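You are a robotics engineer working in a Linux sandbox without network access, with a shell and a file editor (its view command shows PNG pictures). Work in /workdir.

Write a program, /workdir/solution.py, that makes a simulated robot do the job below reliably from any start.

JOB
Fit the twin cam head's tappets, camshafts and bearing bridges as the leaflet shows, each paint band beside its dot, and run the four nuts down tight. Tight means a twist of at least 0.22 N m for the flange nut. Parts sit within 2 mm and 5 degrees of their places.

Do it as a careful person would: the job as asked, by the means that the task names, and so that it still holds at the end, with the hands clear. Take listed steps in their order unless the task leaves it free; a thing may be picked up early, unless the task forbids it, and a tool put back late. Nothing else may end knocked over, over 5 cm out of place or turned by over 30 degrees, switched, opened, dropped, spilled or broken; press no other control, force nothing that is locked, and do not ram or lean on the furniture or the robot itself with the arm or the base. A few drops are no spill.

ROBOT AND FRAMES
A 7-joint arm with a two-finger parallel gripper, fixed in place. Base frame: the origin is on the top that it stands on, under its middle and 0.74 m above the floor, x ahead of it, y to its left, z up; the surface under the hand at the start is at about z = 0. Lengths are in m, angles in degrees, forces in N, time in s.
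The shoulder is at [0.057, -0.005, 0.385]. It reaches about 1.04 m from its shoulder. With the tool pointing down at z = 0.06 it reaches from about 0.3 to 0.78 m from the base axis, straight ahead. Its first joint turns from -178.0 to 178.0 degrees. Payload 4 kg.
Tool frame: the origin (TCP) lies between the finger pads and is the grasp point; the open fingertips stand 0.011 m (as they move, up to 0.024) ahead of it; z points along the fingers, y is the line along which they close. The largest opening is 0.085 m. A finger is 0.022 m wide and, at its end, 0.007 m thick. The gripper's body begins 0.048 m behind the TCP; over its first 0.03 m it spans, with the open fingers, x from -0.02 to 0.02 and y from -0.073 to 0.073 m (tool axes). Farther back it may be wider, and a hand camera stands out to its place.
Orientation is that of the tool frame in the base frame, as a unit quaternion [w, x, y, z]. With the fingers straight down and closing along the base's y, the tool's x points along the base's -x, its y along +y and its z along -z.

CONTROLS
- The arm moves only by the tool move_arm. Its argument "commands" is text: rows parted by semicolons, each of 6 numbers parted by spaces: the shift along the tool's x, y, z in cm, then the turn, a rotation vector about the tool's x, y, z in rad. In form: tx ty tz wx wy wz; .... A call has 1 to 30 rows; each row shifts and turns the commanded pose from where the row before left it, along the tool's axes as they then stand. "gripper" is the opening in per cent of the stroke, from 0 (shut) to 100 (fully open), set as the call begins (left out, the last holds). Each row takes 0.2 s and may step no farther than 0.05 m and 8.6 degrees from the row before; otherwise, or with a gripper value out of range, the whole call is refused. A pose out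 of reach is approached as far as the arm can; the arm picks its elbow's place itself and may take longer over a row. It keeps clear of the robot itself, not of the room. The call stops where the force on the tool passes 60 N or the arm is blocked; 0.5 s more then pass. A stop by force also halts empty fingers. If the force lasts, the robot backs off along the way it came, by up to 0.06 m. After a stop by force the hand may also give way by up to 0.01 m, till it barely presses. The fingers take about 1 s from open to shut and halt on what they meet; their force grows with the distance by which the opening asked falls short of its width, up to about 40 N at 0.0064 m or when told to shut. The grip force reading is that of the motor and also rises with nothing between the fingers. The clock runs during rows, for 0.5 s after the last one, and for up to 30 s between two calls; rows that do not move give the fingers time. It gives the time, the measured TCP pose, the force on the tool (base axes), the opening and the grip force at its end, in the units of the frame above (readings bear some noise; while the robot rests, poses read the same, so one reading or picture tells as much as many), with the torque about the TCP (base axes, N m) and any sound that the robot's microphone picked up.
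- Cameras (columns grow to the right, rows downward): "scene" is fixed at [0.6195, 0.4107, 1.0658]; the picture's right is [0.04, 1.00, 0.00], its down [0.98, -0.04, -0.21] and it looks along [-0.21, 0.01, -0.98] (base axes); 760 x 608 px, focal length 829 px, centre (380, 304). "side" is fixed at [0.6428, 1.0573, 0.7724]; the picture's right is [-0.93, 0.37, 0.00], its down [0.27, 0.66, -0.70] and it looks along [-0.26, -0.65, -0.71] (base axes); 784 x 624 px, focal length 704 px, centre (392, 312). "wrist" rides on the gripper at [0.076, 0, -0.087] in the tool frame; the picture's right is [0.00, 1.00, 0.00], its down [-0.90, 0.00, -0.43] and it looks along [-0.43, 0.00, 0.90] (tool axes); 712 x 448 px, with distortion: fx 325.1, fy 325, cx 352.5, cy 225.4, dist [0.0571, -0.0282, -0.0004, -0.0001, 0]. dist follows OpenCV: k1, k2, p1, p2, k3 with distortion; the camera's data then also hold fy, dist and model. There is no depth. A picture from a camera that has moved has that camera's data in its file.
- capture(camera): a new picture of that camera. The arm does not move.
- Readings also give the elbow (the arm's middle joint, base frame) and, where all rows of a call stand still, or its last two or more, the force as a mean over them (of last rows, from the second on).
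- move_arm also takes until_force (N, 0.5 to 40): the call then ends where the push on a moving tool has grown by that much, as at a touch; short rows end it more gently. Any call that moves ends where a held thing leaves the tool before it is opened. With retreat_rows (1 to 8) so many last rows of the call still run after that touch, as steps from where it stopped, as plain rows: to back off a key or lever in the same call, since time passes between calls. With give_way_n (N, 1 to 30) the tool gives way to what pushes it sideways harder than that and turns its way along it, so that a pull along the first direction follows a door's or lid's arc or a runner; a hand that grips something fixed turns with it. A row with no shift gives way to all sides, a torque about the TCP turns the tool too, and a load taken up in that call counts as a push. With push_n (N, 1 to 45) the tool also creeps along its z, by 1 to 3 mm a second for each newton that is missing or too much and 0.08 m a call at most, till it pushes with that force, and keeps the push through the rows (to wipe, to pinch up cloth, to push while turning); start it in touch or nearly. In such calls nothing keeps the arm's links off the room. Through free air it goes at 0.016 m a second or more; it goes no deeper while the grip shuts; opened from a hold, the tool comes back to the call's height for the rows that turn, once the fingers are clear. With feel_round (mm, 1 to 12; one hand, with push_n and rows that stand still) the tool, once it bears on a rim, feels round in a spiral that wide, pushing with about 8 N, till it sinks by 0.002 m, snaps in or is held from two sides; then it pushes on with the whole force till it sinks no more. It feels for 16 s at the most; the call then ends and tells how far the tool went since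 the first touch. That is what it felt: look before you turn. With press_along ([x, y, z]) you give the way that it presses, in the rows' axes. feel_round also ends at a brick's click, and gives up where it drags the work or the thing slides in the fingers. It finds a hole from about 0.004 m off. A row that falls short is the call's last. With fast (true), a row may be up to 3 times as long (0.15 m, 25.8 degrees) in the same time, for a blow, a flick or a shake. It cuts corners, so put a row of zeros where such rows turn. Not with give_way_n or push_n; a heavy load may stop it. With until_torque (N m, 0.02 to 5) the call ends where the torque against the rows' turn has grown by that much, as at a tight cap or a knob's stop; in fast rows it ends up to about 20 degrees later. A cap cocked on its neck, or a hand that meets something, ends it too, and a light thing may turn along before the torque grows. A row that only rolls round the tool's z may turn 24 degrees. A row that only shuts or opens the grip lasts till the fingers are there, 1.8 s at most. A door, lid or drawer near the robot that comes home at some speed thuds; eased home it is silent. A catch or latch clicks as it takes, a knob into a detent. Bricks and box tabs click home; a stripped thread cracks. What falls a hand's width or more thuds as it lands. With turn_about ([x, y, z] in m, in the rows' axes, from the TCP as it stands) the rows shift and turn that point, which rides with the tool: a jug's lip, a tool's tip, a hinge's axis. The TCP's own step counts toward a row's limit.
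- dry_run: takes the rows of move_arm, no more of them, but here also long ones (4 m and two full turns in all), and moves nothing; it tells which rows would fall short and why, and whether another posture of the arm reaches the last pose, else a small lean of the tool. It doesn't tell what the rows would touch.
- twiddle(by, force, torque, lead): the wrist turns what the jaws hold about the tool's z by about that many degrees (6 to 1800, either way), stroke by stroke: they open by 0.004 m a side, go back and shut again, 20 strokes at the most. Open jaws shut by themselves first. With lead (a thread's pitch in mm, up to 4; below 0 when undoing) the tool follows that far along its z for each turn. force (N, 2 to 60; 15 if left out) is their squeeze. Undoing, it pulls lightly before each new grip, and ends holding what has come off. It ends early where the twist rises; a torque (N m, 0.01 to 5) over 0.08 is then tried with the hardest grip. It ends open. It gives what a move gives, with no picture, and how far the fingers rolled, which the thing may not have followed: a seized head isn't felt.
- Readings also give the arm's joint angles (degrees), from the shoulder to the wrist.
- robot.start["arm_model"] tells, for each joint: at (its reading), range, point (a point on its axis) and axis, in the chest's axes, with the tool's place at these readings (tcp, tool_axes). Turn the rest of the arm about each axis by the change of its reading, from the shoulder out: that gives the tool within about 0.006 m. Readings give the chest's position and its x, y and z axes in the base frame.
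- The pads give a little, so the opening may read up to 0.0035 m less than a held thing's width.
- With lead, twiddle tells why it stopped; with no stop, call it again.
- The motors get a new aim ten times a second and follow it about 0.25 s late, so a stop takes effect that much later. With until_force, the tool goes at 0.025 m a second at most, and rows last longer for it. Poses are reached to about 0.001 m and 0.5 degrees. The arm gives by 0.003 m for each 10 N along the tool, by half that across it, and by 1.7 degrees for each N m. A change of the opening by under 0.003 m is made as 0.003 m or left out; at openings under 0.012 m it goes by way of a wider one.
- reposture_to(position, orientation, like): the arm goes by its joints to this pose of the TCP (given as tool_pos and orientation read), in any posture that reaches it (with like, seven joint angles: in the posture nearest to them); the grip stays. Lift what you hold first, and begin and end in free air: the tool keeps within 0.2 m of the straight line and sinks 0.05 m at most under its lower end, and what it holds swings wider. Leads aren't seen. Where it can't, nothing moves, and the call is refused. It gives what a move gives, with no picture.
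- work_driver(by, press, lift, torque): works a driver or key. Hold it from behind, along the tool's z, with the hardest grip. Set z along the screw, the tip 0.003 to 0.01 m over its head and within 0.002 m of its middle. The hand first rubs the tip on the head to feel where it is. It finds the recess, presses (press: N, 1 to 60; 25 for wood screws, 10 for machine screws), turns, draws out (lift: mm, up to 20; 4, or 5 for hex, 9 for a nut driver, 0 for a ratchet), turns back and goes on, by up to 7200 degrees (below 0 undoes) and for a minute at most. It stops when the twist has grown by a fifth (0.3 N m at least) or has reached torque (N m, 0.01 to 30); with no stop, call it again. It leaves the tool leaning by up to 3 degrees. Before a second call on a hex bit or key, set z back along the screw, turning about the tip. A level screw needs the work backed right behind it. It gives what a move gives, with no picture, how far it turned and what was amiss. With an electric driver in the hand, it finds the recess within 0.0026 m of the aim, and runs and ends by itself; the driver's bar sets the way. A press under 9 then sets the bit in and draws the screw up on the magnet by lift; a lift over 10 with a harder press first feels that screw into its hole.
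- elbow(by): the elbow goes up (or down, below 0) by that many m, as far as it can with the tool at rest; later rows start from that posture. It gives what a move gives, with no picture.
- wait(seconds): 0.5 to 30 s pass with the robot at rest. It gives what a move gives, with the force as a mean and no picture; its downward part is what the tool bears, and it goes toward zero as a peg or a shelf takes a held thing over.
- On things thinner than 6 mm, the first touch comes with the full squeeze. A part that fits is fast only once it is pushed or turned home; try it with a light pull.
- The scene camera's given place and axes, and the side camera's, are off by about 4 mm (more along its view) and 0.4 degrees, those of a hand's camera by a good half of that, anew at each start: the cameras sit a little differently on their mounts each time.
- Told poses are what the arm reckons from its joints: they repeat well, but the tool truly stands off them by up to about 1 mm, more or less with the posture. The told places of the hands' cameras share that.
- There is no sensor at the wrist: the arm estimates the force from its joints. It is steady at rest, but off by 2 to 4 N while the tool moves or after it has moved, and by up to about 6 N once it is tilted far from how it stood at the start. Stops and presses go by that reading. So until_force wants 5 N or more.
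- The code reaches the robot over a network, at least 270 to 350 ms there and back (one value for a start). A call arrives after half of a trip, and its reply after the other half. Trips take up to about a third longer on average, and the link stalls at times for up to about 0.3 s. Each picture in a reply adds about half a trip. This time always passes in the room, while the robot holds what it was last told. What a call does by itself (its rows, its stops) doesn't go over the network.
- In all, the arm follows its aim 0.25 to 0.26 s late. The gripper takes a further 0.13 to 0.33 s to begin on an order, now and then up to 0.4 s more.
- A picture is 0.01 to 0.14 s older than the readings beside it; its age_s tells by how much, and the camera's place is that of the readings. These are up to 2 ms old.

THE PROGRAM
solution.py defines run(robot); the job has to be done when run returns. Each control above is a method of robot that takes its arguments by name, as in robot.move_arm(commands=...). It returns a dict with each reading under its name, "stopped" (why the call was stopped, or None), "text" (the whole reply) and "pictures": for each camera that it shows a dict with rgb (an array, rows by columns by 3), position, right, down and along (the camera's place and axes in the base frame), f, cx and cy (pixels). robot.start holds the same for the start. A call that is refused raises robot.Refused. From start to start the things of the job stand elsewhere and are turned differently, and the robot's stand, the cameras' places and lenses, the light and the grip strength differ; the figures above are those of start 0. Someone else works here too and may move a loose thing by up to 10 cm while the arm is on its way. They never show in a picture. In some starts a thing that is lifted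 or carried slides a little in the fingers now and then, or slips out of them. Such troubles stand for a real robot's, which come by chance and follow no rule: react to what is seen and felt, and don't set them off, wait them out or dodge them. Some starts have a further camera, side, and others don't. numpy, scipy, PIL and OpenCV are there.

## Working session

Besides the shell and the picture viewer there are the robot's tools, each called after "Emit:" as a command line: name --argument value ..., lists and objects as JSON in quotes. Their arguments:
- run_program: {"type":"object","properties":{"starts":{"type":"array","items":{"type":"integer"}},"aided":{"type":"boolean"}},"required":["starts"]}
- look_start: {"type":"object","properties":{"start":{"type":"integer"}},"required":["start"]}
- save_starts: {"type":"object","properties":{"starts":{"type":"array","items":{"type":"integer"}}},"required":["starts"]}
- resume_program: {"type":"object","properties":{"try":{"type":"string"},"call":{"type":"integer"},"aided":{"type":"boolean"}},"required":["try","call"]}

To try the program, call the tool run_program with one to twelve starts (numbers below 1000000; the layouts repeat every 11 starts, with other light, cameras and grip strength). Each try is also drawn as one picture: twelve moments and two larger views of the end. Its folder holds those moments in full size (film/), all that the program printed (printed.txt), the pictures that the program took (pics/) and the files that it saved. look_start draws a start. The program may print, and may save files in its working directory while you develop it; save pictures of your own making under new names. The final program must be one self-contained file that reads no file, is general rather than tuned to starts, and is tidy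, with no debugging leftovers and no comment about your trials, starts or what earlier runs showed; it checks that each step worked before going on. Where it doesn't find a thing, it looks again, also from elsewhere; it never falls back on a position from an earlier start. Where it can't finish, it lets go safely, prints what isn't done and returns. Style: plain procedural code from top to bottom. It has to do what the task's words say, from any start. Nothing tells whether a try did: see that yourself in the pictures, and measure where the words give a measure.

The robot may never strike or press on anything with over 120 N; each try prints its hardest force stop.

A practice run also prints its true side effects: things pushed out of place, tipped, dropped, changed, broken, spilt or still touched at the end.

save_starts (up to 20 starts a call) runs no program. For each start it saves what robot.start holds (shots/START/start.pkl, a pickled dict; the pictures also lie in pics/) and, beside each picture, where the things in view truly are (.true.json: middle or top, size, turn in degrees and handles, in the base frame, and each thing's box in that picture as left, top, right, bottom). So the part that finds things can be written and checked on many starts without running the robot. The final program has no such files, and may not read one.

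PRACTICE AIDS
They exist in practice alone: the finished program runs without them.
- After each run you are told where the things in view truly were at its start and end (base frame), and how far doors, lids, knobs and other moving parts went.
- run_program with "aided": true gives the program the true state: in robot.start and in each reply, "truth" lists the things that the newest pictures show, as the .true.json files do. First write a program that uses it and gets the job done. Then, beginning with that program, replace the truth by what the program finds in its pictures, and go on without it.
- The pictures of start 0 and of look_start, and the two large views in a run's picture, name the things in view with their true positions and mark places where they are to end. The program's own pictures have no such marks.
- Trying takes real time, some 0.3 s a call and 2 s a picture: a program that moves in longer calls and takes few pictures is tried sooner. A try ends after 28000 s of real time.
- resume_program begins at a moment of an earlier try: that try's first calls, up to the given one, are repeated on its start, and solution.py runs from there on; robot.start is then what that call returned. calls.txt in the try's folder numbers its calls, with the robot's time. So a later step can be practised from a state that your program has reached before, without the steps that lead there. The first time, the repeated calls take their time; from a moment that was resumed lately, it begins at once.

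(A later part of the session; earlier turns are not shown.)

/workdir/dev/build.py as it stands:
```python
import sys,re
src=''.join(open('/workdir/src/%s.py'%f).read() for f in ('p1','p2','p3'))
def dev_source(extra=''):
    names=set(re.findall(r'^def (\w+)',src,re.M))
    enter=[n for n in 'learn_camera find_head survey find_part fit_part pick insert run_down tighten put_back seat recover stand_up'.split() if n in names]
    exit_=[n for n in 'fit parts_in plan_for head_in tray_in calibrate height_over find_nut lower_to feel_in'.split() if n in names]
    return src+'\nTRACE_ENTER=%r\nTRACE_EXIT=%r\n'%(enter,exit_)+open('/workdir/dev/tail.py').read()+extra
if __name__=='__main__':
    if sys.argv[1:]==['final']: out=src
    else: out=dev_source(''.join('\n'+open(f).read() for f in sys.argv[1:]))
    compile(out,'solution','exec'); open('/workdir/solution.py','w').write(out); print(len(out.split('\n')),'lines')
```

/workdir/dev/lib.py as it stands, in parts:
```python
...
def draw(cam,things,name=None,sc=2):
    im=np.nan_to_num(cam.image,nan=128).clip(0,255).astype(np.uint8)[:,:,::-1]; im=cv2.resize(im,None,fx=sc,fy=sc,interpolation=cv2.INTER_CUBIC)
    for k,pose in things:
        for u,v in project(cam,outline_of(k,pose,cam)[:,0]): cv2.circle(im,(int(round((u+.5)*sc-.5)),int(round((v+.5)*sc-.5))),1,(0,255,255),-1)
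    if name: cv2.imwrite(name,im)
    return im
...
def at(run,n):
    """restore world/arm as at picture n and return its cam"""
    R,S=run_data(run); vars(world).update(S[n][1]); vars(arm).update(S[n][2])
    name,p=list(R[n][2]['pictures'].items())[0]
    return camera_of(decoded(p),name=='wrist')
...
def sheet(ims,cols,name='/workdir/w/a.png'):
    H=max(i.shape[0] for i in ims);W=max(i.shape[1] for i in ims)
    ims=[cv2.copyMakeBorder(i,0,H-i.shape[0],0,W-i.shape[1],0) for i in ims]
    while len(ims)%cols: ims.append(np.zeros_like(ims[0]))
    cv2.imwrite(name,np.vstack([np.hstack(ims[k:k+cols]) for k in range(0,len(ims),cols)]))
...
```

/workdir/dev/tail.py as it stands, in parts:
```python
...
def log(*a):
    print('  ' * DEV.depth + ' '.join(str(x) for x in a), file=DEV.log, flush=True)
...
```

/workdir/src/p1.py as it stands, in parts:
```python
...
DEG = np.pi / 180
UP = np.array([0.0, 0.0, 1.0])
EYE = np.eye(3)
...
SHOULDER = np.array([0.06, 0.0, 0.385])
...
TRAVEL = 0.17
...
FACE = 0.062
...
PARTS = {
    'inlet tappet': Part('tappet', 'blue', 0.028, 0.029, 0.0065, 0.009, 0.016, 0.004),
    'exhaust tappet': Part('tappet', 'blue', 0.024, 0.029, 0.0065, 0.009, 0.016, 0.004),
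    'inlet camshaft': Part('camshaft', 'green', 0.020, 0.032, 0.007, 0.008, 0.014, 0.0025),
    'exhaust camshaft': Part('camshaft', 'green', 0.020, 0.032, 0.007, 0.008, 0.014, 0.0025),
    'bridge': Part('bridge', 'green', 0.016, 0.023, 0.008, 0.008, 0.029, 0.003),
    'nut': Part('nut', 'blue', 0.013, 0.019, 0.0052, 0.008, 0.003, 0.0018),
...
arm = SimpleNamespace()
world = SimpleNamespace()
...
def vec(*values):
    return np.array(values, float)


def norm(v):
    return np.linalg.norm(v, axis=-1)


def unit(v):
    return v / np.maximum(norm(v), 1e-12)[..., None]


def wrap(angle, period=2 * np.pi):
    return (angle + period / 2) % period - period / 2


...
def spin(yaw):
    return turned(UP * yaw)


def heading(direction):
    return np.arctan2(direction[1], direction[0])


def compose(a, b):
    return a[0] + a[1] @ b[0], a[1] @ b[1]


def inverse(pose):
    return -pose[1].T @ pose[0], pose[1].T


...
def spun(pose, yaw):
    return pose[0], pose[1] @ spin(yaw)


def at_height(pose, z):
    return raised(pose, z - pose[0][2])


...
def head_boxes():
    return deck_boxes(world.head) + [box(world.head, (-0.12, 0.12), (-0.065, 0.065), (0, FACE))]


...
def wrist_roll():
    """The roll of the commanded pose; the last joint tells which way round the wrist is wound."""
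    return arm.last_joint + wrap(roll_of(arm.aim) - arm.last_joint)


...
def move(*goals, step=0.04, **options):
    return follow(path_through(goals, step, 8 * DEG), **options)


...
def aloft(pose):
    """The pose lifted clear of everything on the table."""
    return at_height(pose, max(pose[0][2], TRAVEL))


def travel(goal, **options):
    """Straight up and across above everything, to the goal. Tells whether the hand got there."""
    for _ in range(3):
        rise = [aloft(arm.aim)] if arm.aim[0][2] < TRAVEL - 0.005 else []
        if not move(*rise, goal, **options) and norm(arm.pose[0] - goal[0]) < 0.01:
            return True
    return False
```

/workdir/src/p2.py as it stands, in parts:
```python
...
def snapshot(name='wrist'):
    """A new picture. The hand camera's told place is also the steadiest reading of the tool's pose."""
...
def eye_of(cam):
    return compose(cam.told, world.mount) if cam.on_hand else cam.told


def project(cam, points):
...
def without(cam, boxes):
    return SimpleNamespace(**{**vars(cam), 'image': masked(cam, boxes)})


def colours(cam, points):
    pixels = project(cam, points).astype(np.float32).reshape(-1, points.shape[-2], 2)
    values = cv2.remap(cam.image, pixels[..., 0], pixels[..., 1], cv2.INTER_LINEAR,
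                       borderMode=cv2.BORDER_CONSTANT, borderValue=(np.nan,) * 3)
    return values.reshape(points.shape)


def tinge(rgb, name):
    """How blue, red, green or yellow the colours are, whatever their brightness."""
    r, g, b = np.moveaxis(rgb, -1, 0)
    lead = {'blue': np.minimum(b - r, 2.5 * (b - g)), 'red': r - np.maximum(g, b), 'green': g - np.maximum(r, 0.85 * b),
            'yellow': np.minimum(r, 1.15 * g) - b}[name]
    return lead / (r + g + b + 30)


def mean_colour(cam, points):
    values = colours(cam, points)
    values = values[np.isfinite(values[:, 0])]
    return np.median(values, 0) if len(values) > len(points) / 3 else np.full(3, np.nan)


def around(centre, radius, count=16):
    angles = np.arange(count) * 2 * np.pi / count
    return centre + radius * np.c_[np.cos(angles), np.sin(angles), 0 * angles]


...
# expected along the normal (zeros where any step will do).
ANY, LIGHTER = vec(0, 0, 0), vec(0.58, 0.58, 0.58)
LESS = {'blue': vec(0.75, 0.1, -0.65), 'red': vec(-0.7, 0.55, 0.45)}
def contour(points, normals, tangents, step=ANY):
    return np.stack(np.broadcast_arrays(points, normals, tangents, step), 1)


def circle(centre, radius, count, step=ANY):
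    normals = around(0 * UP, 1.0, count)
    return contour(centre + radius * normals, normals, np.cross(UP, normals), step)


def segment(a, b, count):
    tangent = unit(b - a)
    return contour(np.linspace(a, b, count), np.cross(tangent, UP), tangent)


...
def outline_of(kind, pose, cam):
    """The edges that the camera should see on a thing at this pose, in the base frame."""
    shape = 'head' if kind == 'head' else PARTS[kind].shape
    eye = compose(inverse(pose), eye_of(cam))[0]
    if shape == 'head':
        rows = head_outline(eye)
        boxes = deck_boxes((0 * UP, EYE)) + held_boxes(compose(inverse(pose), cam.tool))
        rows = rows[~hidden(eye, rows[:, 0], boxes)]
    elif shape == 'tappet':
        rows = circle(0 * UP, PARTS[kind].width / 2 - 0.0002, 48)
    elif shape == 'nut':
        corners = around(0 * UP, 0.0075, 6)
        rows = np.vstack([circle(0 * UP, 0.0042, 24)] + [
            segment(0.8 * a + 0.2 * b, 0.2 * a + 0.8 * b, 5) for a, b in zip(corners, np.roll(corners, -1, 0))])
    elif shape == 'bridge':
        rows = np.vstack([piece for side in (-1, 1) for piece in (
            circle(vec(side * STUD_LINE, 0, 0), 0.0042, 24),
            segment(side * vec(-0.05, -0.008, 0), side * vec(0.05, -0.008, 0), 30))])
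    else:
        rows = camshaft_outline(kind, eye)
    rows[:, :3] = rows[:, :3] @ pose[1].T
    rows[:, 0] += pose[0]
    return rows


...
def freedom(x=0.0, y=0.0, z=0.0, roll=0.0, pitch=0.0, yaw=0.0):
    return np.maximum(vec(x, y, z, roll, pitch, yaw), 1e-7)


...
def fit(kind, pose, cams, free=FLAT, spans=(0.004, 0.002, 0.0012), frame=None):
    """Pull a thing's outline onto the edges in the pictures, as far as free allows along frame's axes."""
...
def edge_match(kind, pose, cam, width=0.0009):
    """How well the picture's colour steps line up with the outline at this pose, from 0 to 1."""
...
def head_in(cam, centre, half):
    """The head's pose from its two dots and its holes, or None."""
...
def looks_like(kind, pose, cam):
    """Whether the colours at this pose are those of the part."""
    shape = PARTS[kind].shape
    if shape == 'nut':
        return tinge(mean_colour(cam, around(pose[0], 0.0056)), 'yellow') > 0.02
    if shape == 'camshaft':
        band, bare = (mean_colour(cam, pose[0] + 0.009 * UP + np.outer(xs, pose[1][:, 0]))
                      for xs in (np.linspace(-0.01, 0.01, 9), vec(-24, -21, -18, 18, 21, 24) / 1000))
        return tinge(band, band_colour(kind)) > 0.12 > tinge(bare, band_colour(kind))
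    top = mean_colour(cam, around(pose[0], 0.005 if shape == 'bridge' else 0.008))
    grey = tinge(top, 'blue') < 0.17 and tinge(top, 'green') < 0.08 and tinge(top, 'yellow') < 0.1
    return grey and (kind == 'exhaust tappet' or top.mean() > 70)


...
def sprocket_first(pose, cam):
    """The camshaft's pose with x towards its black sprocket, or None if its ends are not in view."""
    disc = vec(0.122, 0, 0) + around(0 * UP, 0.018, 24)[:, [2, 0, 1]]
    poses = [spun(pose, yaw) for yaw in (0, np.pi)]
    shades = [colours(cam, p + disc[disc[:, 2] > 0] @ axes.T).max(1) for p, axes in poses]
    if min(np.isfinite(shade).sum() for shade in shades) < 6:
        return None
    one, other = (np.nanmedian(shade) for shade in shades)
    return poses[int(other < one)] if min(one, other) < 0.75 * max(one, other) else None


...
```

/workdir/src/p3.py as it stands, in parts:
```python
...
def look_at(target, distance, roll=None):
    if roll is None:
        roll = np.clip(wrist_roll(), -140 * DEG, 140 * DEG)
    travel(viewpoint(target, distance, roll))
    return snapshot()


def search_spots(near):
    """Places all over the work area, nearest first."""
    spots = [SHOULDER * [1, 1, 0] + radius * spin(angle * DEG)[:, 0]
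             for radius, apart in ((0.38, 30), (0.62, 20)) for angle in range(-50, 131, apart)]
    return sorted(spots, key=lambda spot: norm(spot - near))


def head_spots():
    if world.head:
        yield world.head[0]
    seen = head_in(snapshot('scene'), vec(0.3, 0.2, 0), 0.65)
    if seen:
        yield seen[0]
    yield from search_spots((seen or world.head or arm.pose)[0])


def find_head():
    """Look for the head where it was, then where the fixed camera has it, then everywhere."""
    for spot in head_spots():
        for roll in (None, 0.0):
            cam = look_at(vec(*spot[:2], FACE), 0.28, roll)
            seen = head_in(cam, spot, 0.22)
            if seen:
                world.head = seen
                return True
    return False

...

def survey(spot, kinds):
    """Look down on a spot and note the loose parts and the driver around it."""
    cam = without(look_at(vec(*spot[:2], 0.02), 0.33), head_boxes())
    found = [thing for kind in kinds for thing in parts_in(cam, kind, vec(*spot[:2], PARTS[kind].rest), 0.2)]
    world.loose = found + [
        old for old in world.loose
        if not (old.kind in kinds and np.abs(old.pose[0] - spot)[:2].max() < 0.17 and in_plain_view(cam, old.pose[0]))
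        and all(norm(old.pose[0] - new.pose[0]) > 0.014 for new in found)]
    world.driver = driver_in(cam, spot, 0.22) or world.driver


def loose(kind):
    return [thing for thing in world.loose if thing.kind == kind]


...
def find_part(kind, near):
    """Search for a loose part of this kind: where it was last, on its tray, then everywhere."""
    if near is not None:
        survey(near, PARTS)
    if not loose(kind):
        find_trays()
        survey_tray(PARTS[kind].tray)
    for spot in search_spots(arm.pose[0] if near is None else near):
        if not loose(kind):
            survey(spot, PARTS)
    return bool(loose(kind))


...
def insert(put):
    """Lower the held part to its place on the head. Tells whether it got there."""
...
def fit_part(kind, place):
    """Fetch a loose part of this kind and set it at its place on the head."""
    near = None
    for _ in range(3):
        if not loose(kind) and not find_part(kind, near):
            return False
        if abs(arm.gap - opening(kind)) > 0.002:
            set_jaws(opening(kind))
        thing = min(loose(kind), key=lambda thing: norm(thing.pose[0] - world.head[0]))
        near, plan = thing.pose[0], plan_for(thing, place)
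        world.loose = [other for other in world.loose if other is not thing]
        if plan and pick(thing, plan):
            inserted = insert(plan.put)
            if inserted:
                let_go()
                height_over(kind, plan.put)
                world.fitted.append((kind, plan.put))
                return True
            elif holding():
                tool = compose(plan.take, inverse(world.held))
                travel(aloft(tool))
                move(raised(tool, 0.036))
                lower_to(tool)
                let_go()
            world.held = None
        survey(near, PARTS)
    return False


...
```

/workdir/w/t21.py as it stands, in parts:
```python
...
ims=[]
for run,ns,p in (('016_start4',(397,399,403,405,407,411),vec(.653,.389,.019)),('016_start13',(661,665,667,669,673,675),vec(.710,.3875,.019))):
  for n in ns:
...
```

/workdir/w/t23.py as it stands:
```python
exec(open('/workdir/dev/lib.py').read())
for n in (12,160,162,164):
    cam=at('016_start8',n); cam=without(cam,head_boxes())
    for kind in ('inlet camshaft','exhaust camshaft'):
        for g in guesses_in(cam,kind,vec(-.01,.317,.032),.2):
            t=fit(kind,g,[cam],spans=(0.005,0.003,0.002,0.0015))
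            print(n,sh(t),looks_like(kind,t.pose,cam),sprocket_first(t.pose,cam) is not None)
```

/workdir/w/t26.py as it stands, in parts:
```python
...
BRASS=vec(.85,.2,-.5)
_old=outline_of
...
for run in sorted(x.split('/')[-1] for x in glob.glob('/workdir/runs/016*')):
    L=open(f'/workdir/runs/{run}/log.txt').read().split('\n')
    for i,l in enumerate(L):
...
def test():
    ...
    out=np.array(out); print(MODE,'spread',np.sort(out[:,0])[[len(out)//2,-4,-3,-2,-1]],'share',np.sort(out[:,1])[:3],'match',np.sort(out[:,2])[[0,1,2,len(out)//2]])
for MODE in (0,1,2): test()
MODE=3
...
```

View /workdir/w/a.png

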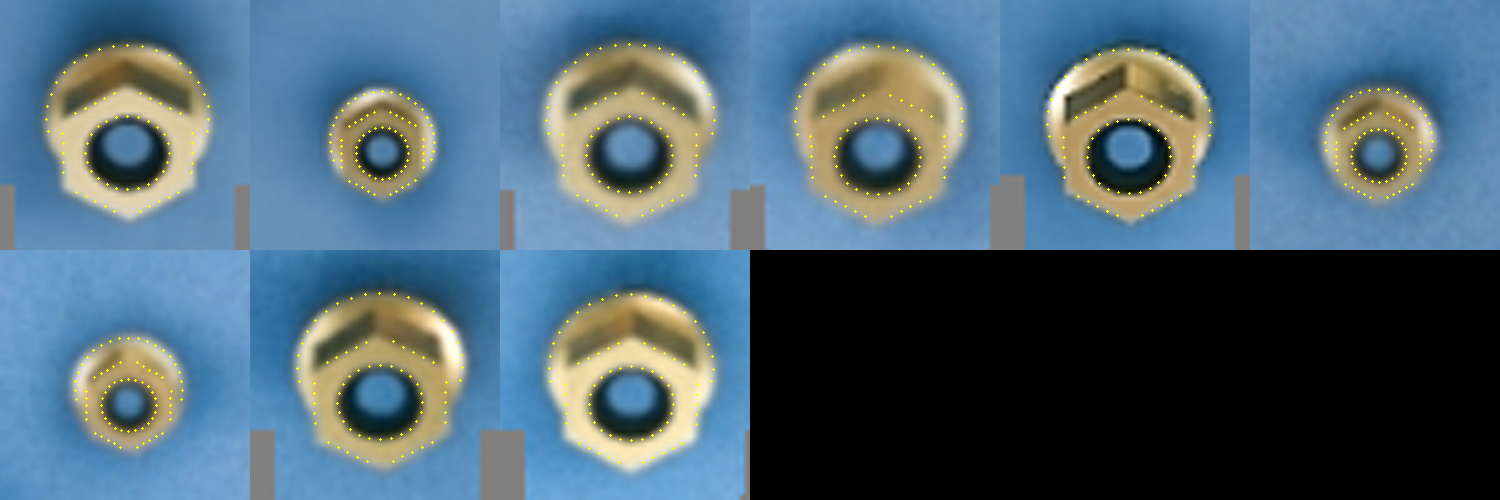

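```bash
cd /workdir && cp -r src w/src_v16 && python3 - <<'E'
import re
def sub(f,a,b):
    s=open(f).read(); assert s.count(a)==1,(f,a,s.count(a)); open(f,'w').write(s.replace(a,b))
p1,p2,p3='src/p1.py','src/p2.py','src/p3.py'
sub(p1,"0.016, 0.023, 0.008, 0.008, 0.029","0.016, 0.023, 0.008, 0.006, 0.029")
sub(p1,'''    for _ in range(3):
        rise = [aloft(arm.aim)] if arm.aim[0][2] < TRAVEL - 0.005 else []
        if not move(*rise, goal, **options) and norm(arm.pose[0] - goal[0]) < 0.01:
            return True
    return False''','''    rise = [aloft(arm.aim)] if arm.aim[0][2] < TRAVEL - 0.005 else []
    return not move(*rise, goal, **options) and norm(arm.pose[0] - goal[0]) < 0.01''')
sub(p2,"ANY, LIGHTER = vec(0, 0, 0), vec(0.58, 0.58, 0.58)","ANY, LIGHTER, BRASS = vec(0, 0, 0), vec(0.58, 0.58, 0.58), vec(0.85, 0.2, -0.5)")
sub(p2,'''def segment(a, b, count):
    tangent = unit(b - a)
    return contour(np.linspace(a, b, count), np.cross(tangent, UP), tangent)''','''def segment(a, b, count, step=ANY):
    tangent = unit(b - a)
    return contour(np.linspace(a, b, count), np.cross(tangent, UP), tangent, step)''')
sub(p2,'''        corners = around(0 * UP, 0.0075, 6)
        rows = np.vstack([circle(0 * UP, 0.0042, 24)] + [
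            segment(0.8 * a + 0.2 * b, 0.2 * a + 0.8 * b, 5) for a, b in zip(corners, np.roll(corners, -1, 0))])''','''        corners, flange = around(0 * UP, 0.0075, 6), circle(-0.007 * UP, 0.0087, 36, -BRASS)
        rows = np.vstack([circle(0 * UP, 0.0042, 24, BRASS), flange[flange[:, 1] @ unit(eye) > -0.1]] + [
            segment(0.8 * a + 0.2 * b, 0.2 * a + 0.8 * b, 5, -BRASS) for a, b in zip(corners, np.roll(corners, -1, 0))])''')
sub(p2,"tinge(top, 'blue') < 0.17 and","tinge(top, 'blue') < (0.17 if kind == 'exhaust tappet' else 0.08) and")
sub(p2,'''    """The camshaft's pose with x towards its black sprocket, or None if its ends are not in view."""
    disc = vec(0.122, 0, 0) + around(0 * UP, 0.018, 24)[:, [2, 0, 1]]
    poses = [spun(pose, yaw) for yaw in (0, np.pi)]
    shades = [colours(cam, p + disc[disc[:, 2] > 0] @ axes.T).max(1) for p, axes in poses]
    if min(np.isfinite(shade).sum() for shade in shades) < 6:
        return None
    one, other = (np.nanmedian(shade) for shade in shades)
    return poses[int(other < one)] if min(one, other) < 0.75 * max(one, other) else None''','''    """The camshaft's pose with x towards its black sprocket, or None if its ends do not tell."""
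    disc = vec(0.124, 0, 0) + around(0 * UP, 0.018, 24)[:, [2, 0, 1]]
    poses = [spun(pose, yaw) for yaw in (0, np.pi)]
    paint = mean_colour(cam, around(pose[0] + 0.009 * UP, 0.004)).max()
    shades = [mean_colour(cam, p + disc[disc[:, 2] > 0] @ axes.T).max() / paint for p, axes in poses]
    one, other = np.nan_to_num(shades, nan=0.27)
    return poses[int(other < one)] if min(one, other) < min(0.75 * max(one, other), 0.271) else None''')
sub(p3,'''def search_spots(near):
    """Places all over the work area, nearest first."""
    spots = [SHOULDER * [1, 1, 0] + radius * spin(angle * DEG)[:, 0]
             for radius, apart in ((0.38, 30), (0.62, 20)) for angle in range(-50, 131, apart)]
    return sorted(spots, key=lambda spot: norm(spot - near))


def head_spots():
    if world.head:
        yield world.head[0]
    seen = head_in(snapshot('scene'), vec(0.3, 0.2, 0), 0.65)
    if seen:
        yield seen[0]
    yield from search_spots((seen or world.head or arm.pose)[0])


def find_head():
    """Look for the head where it was, then where the fixed camera has it, then everywhere."""
    for spot in head_spots():
        for roll in (None, 0.0):
            cam = look_at(vec(*spot[:2], FACE), 0.28, roll)
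            seen = head_in(cam, spot, 0.22)
''','''def search_spots(near):
    """Places along the row of trays and head, nearest first. The leaflet's easel stands beside that row."""
    ends = [tray for tray in world.trays.values() if tray is not None]
    spots = [world.head[0] + share * (end - world.head[0]) for end in ends for share in (0.3, 1.0)]
    return sorted(spots, key=lambda spot: norm(spot - near))


def head_spots():
    """Where to look for the head, and from how far: high enough to clear the easel where it is a guess."""
    if world.head:
        yield world.head[0], 0.28
    seen = head_in(snapshot('scene'), vec(0.3, 0.2, 0), 0.65)
    if seen:
        yield seen[0], 0.28
    travel(at_height(arm.aim, 0.37))
    for angle in (40, 0, 80, -40):
        yield 0.45 * spin(angle * DEG)[:, 0], 0.42


def find_head():
    """Look for the head where it was, then where the fixed camera has it, then everywhere."""
    for spot, distance in head_spots():
        for roll in (None, 0.0):
            cam = look_at(vec(*spot[:2], FACE), distance, roll)
            seen = head_in(cam, spot, 0.8 * distance)
''')
sub(p3,'''def survey(spot, kinds):
    """Look down on a spot and note the loose parts and the driver around it."""
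    cam = without(look_at(vec(*spot[:2], 0.02), 0.33), head_boxes())''','''def rolls_across(spot):
    """The wrist's two rolls that lay the picture's long side from the head to the spot, nearest first."""
    yaw = heading(spot - world.head[0]) - heading(spot - SHOULDER)
    rolls = [np.clip(wrap(yaw + side * np.pi / 2), -150 * DEG, 150 * DEG) for side in (-1, 1)]
    return sorted(rolls, key=lambda roll: abs(roll - wrist_roll()))


def survey(spot, kinds, side=0):
    """Look down on a spot and note the loose parts and the driver around it."""
    cam = without(look_at(vec(*spot[:2], 0.02), 0.33, rolls_across(spot)[side]), head_boxes())''')
sub(p3,'''    if near is not None:
        survey(near, PARTS)
    if not loose(kind):''','''    if near is not None:
        survey(near, PARTS, 1)
    if not loose(kind):''')
sub(p3,'''        if not loose(kind):
            survey(spot, PARTS)
    return''','''        for side in (0, 1):
            if not loose(kind):
                survey(spot, PARTS, side)
    return''')
sub(p2,"if thing.count > 24 and","if thing.count > 24 and") if False else None
E
cat > w/t27.py <<'E'
exec(open('/workdir/dev/lib.py').read())
import re
# find_nut on recorded pictures: new outline vs logged result
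for run in ('016_start3','016_start5','016_start13','016_start18','016_start4'):
    L=open(f'/workdir/runs/{run}/log.txt').read().split('\n'); out=[]
    for i,l in enumerate(L):
        if '< fit find_nut' in l:
            n=int(re.search(r'#(\d+)',L[i-1]).group(1)); m=re.search(r'<\[(.*?)\] y(.*?)> n(\d+) s([\d.]+) m([\d.]+) d\[(.*?)\]',l)
            old=(np.array(m.group(1).split(),float)/1000,spin(float(m.group(2))*DEG)); cam=at(run,n)
            g=(old[0]-old[1]@np.array(m.group(6).split(),float)/1000,EYE)
            g=max((spun(g, yaw * DEG) for yaw in range(0, 60, 6)), key=lambda pose: edge_match('nut', pose, cam))
            t=fit('nut', g, [cam], freedom(x=0.003, y=0.003, yaw=0.3), (0.003, 0.002, 0.0012, 0.001))
            d=cam.tool[1].T@(t.pose[0]-old[0])*1000
            out.append([d[0],d[1],wrap(heading(t.pose[1][:,0])-heading(old[1][:,0]),60*DEG)/DEG,t.share,float(m.group(4)),t.match,float(m.group(5))])
    out=np.array(out); print(run,len(out),'mean',out.mean(0).round(2),'max',np.abs(out[:,:3]).max(0).round(2),'min',out[:,3:].min(0).round(2))
E
python3 w/t27.py; python3 w/t23.py | grep "True True"
```

```text
016_start3 35 mean [ 0.02  0.01 -0.91  0.79  0.95  0.65  0.7 ] max [ 0.14  0.08 17.36] min [0.63 0.76 0.53 0.49]
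016_start5 32 mean [0.03 0.02 0.15 0.82 0.96 0.7  0.75] max [ 0.1   0.11 16.53] min [0.62 0.89 0.56 0.63]
016_start13 28 mean [ 0.    0.02 -0.39  0.76  0.98  0.66  0.71] max [0.12 0.12 1.98] min [0.66 0.92 0.56 0.64]
016_start18 32 mean [ 0.03 -0.   -0.95  0.64  0.96  0.64  0.68] max [ 0.17  0.08 13.17] min [0.37 0.87 0.53 0.59]
016_start4 16 mean [ 0.01 -0.03 -0.37  0.61  0.97  0.62  0.65] max [0.15 0.11 9.03] min [0.46 0.91 0.52 0.59]
12 {inlet camshaft [ -5.  248.8  32. ] y174.3 n180 s0.97 m0.50 d[-0.6  0.7  0. ] [0.  0.  0.3]} True True
12 {exhaust camshaft [  0.5 305.   32. ] y174.2 n169 s0.90 m0.55 d[-0.5 -1.   0. ] [ 0.  -0.   0.2]} True True
160 {inlet camshaft [ -4.7 249.3  32. ] y175.2 n148 s0.91 m0.46 d[-0.6  2.4  0. ] [ 0.   0.  -0.8]} True True
160 {exhaust camshaft [  0.9 305.2  32. ] y174.3 n181 s0.96 m0.54 d[-0.6  1.7  0. ] [ 0.   0.  -1.7]} True True
162 {exhaust camshaft [  0.5 304.6  32. ] y170.6 n145 s0.90 m0.50 d[-0.1  3.3  0. ] [ 0.   0.  -1.4]} True True
164 {exhaust camshaft [  1.  306.7  32. ] y172.2 n69 s0.85 m0.48 d[-1.5  3.5 -0. ] [ 0.   0.  -1.8]} True True
```

```bash
cd /workdir && cat > w/t28.py <<'E'
exec(open('/workdir/w/t26.py').read().split('for MODE in (0,1,2)')[0])
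def outline_of(kind,pose,cam):
    if kind!='nut': return _old(kind,pose,cam)
    hole,hexp,fl=MODE
    eye = compose(inverse(pose), eye_of(cam))[0]
    corners = around(0 * UP, 0.0075, 6)
    hexa=np.vstack([segment(0.8 * a + 0.2 * b, 0.2 * a + 0.8 * b, 5) for a, b in zip(corners, np.roll(corners, -1, 0))])
    if hexp==1: hexa[hexa[:,1]@unit(eye)<-0.05,3]=-BRASS
    if hexp==2: hexa[:,3]=-BRASS
    rows=[circle(0 * UP, 0.0042, 24,BRASS if hole else ANY),hexa]
    if fl:
        rim=circle(vec(0,0,-.007),.0087,36,-BRASS); rows.append(rim[rim[:,1]@unit(eye)>-0.1])
    rows=np.vstack(rows)
    rows[:, :3] = rows[:, :3] @ pose[1].T
    rows[:, 0] += pose[0]
    return rows
stud=[]
for run in ('016_start3','016_start5','016_start13','016_start18','016_start4'):
    L=open(f'/workdir/runs/{run}/log.txt').read().split('\n')
    for i,l in enumerate(L):
        if '< fit find_nut' in l:
            n=int(re.search(r'#(\d+)',L[i-1]).group(1)); m=re.search(r'<\[(.*?)\] y(.*?)> n(\d+) s([\d.]+) m([\d.]+) d\[(.*?)\]',l)
            old=(np.array(m.group(1).split(),float)/1000,spin(float(m.group(2))*DEG)); stud.append((at(run,n),world.mount,old,np.array(m.group(6).split(),float)/1000))
def test2():
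    out=[]
    for cam,world.mount,old,d in stud:
        g=(old[0]-old[1]@d,EYE)
        g=max((spun(g, yaw * DEG) for yaw in range(0, 60, 6)), key=lambda pose: edge_match('nut', pose, cam))
        t=fit('nut', g, [cam], freedom(x=0.003, y=0.003, yaw=0.3), (0.003, 0.002, 0.0012, 0.001))
        out.append([norm(t.pose[0]-old[0])*1000,abs(wrap(heading(t.pose[1][:,0])-heading(old[1][:,0]),60*DEG)/DEG),t.share])
    out=np.array(out); print('      stud d',np.sort(out[:,0])[-2:],'yaw',np.sort(out[:,1])[-4:],'share',np.sort(out[:,2])[[0,1,2,len(out)//2]])
for MODE in ((0,0,0),(1,0,1),(1,1,0),(1,1,1),(0,1,1),(0,0,1)): test(); test2()
E
python3 w/t28.py
```

```text
(0, 0, 0) spread [3.1791 4.2424 4.3662 4.534  4.5489] share [0.4259 0.537  0.5556] match [0.2949 0.3052 0.3116 0.3741]
      stud d [0.0822 0.4941] yaw [17.9174 20.4906 29.5282 29.626 ] share [0.6538 0.7222 0.8889 0.963 ]
(1, 0, 1) spread [0.2026 0.306  0.3309 0.3735 1.9238] share [0.4533 0.8533 0.9189] match [0.542  0.612  0.6204 0.7072]
      stud d [2.5176 2.7027] yaw [10.6541 12.1339 17.3742 19.8419] share [0.3971 0.4355 0.7353 0.8657]
(1, 1, 0) spread [0.2108 0.292  0.3246 0.3812 4.6076] share [0.463  0.8148 0.8889] match [0.3705 0.5547 0.5809 0.6897]
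      stud d [0.1299 0.1559] yaw [ 8.2741 14.1432 17.0283 18.3075] share [0.6481 0.6852 0.6981 0.9444]
(1, 1, 1) spread [0.204  0.3096 0.3344 0.3727 4.0659] share [0.3867 0.84   0.9189] match [0.3872 0.6123 0.6196 0.7073]
      stud d [0.146  0.1492] yaw [16.2958 17.1386 17.9467 18.4943] share [0.6    0.6029 0.6176 0.8551]
(0, 1, 1) spread [0.2034 0.3073 0.3308 0.3711 2.0465] share [0.3867 0.84   0.9189] match [0.435  0.6098 0.621  0.7084]
      stud d [0.1387 0.1587] yaw [16.4008 17.4467 17.5035 21.5077] share [0.5857 0.6029 0.6324 0.8529]
(0, 0, 1) spread [0.231  2.2652 2.3502 2.949  4.3913] share [0.4267 0.5733 0.6133] match [0.3844 0.45   0.4873 0.6908]
      stud d [2.5015 2.5758] yaw [17.3747 19.8314 22.112  28.2867] share [0.4429 0.4688 0.7353 0.8657]
```

```bash
cd /workdir && cat > w/t29.py <<'E'
exec(open('/workdir/w/t26.py').read().split('for MODE in (0,1,2)')[0])
def outline_of(kind,pose,cam):
    if kind!='nut': return _old(kind,pose,cam)
    hole,hexp,low=MODE
    eye = compose(inverse(pose), eye_of(cam))[0]
    corners = around(0 * UP, 0.0075, 6)
    hexa=np.vstack([segment(0.85 * a + 0.15 * b, 0.15 * a + 0.85 * b, 6) for a, b in zip(corners, np.roll(corners, -1, 0))])
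    if hexp==1: hexa[hexa[:,1]@unit(eye)<-0.05,3]=-BRASS
    rows=[circle(0 * UP, 0.0042, 24,BRASS if hole else ANY),hexa]
    if low:
        f=hexa[hexa[:,1]@unit(eye)>0.15].copy(); f[:,0,2]=-low; rows.append(f)
    rows=np.vstack(rows)
    rows[:, :3] = rows[:, :3] @ pose[1].T
    rows[:, 0] += pose[0]
    return rows
stud=[]
for run in ('016_start3','016_start5','016_start13','016_start18','016_start4'):
    L=open(f'/workdir/runs/{run}/log.txt').read().split('\n'); yaw=None
    for i,l in enumerate(L):
        if 'gap=0.0210' in l or 'gap=0.0175' in l: yaw=float(re.search(r'\] y(.*?) ',l).group(1))*DEG
        if '< fit find_nut' in l:
            n=int(re.search(r'#(\d+)',L[i-1]).group(1)); m=re.search(r'<\[(.*?)\] y(.*?)> n(\d+) s([\d.]+) m([\d.]+) d\[(.*?)\]',l)
            old=(np.array(m.group(1).split(),float)/1000,spin(float(m.group(2))*DEG)); stud.append((at(run,n),world.mount,old,np.array(m.group(6).split(),float)/1000,yaw))
def test2():
    out=[];global res; res=[]
    for cam,world.mount,old,d,yaw in stud:
        g=(old[0]-old[1]@d,EYE)
        g=max((spun(g, yaw * DEG) for yaw in range(0, 60, 6)), key=lambda pose: edge_match('nut', pose, cam))
        t=fit('nut', g, [cam], freedom(x=0.003, y=0.003, yaw=0.3), (0.003, 0.002, 0.0012, 0.001)); res.append(t)
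        out.append([norm(t.pose[0]-old[0])*1000,abs(wrap(heading(t.pose[1][:,0])-yaw,60*DEG)/DEG),t.share])
    out=np.array(out); print(MODE,'stud d',np.sort(out[:,0])[-2:],'yaw',np.sort(out[:,1])[[70,120,-8,-4,-3,-2,-1]].round(0),'share',np.sort(out[:,2])[[0,1,2,len(out)//2]]); return out
for MODE in ((0,0,0),(1,1,0),(1,1,.005),(1,1,.0055),(1,1,.006),(1,1,.0065),(1,0,.006),(1,0,0)): out=test2()
MODE=(1,1,.006); test(); out=test2()
ims=[]
for k in np.argsort(-out[:,1])[:12]:
    cam,world.mount=stud[k][:2]; t=res[k]
    u,v=project(cam,t.pose[0]).astype(int); im=draw(cam,[('nut',t.pose)],sc=3); im=im[(v-50)*3:(v+30)*3,(u-40)*3:(u+40)*3].copy(); cv2.putText(im,'%.0f'%out[k,1],(4,16),0,.55,(0,255,255),2); ims.append(im)
sheet(ims,6)
E
python3 w/t29.py
```

```text
(0, 0, 0) stud d [0.0931 0.0994] yaw [ 1.  1.  2.  4.  9. 19. 20.] share [0.8667 0.8814 0.8833 0.9667]
(1, 1, 0) stud d [0.1256 0.1597] yaw [ 1.  2.  3. 13. 13. 18. 18.] share [0.7    0.7    0.7119 0.95  ]
(1, 1, 0.005) stud d [0.1479 0.2132] yaw [ 1.  2.  3.  5. 15. 19. 20.] share [0.5833 0.6111 0.625  0.8056]
(1, 1, 0.0055) stud d [0.2544 0.2925] yaw [ 1.  2.  4. 10. 14. 18. 19.] share [0.5694 0.5972 0.6111 0.8611]
(1, 1, 0.006) stud d [0.202  0.2088] yaw [ 1.  2.  3. 11. 14. 19. 19.] share [0.7179 0.7222 0.7222 0.9306]
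(1, 1, 0.0065) stud d [0.1439 0.1754] yaw [ 1.  2.  3. 12. 17. 19. 20.] share [0.6883 0.7143 0.7361 0.9306]
(1, 0, 0.006) stud d [3.3785 3.6489] yaw [ 1.  1.  3. 10. 19. 20. 22.] share [0.4211 0.4286 0.5    0.9583]
(1, 0, 0) stud d [0.0965 0.0996] yaw [ 1.  1.  2.  4.  8. 19. 20.] share [0.8667 0.8814 0.8833 0.9667]
(1, 1, 0.006) spread [0.2725 2.0264 2.0845 2.2654 2.3906] share [0.2778 0.3056 0.4028] match [0.448  0.4496 0.4577 0.6059]
(1, 1, 0.006) stud d [0.202  0.2088] yaw [ 1.  2.  3. 11. 14. 19. 19.] share [0.7179 0.7222 0.7222 0.9306]
```

View /workdir/w/a.png

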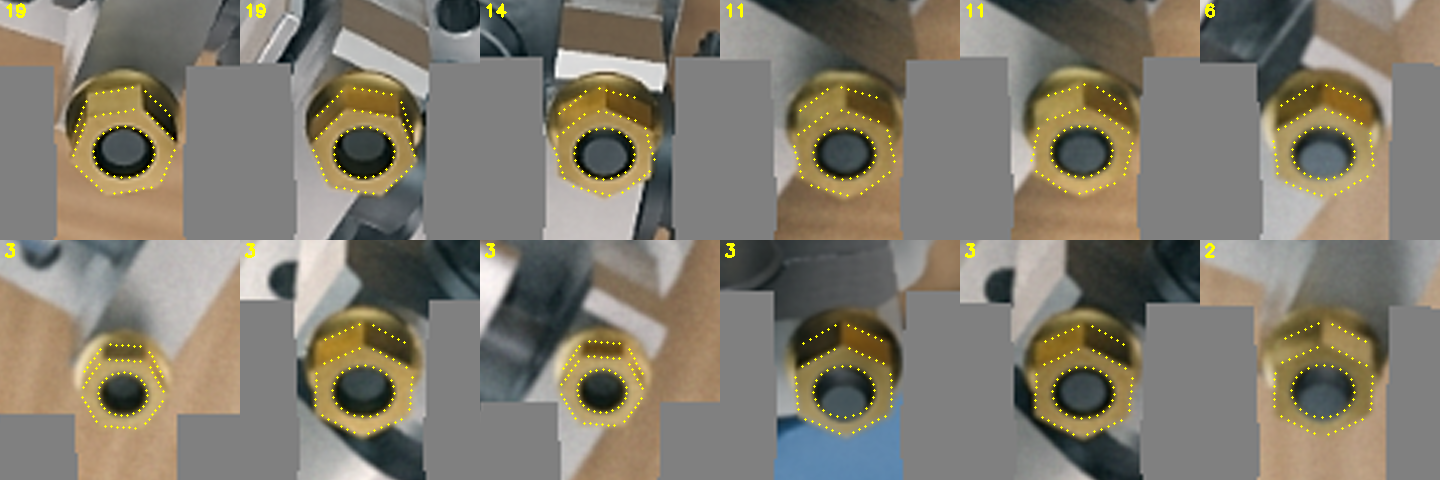

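```bash
cd /workdir && python3 - <<'E'
def sub(f,a,b):
    s=open(f).read(); assert s.count(a)==1,(f,a,s.count(a)); open(f,'w').write(s.replace(a,b))
sub('src/p2.py','''        corners, flange = around(0 * UP, 0.0075, 6), circle(-0.007 * UP, 0.0087, 36, -BRASS)
        rows = np.vstack([circle(0 * UP, 0.0042, 24, BRASS), flange[flange[:, 1] @ unit(eye) > -0.1]] + [
            segment(0.8 * a + 0.2 * b, 0.2 * a + 0.8 * b, 5, -BRASS) for a, b in zip(corners, np.roll(corners, -1, 0))])''',
'''        corners, flange = around(0 * UP, 0.0075, 6), circle(-0.007 * UP, 0.0087, 36, -BRASS)
        rows = np.vstack([circle(0 * UP, 0.0042, 24, BRASS), flange[(flange[:, 1] @ unit(eye) > -0.1) & (pose[0][2] < 0.03)]] + [
            segment(0.85 * a + 0.15 * b, 0.15 * a + 0.85 * b, 6) for a, b in zip(corners, np.roll(corners, -1, 0))])''')
sub('src/p3.py','''        inserted = insert(plan.put)
            if inserted:''' .replace('        inserted','        inserted',1),'''        if insert(plan.put):''')
E
sed -n '/^def fit_part/,/^# ---/p' src/p3.py; python3 dev/smoke.py 8; python3 dev/build.py
```

```text
def fit_part(kind, place):
    """Fetch a loose part of this kind and set it at its place on the head."""
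    near = None
    for _ in range(3):
        if not loose(kind) and not find_part(kind, near):
            return False
        if abs(arm.gap - opening(kind)) > 0.002:
            set_jaws(opening(kind))
        thing = min(loose(kind), key=lambda thing: norm(thing.pose[0] - world.head[0]))
        near, plan = thing.pose[0], plan_for(thing, place)
        world.loose = [other for other in world.loose if other is not thing]
        if plan and pick(thing, plan):
            if insert(plan.put):
                let_go()
                height_over(kind, plan.put)
                world.fitted.append((kind, plan.put))
                return True
            elif holding():
                tool = compose(plan.take, inverse(world.held))
                travel(aloft(tool))
                move(raised(tool, 0.036))
                lower_to(tool)
                let_go()
            world.held = None
        survey(near, PARTS)
    return False


# ---------------------------------------------------------------- the nuts
robot time 1045, calls 520, pics 124, real 4
1281 lines
```

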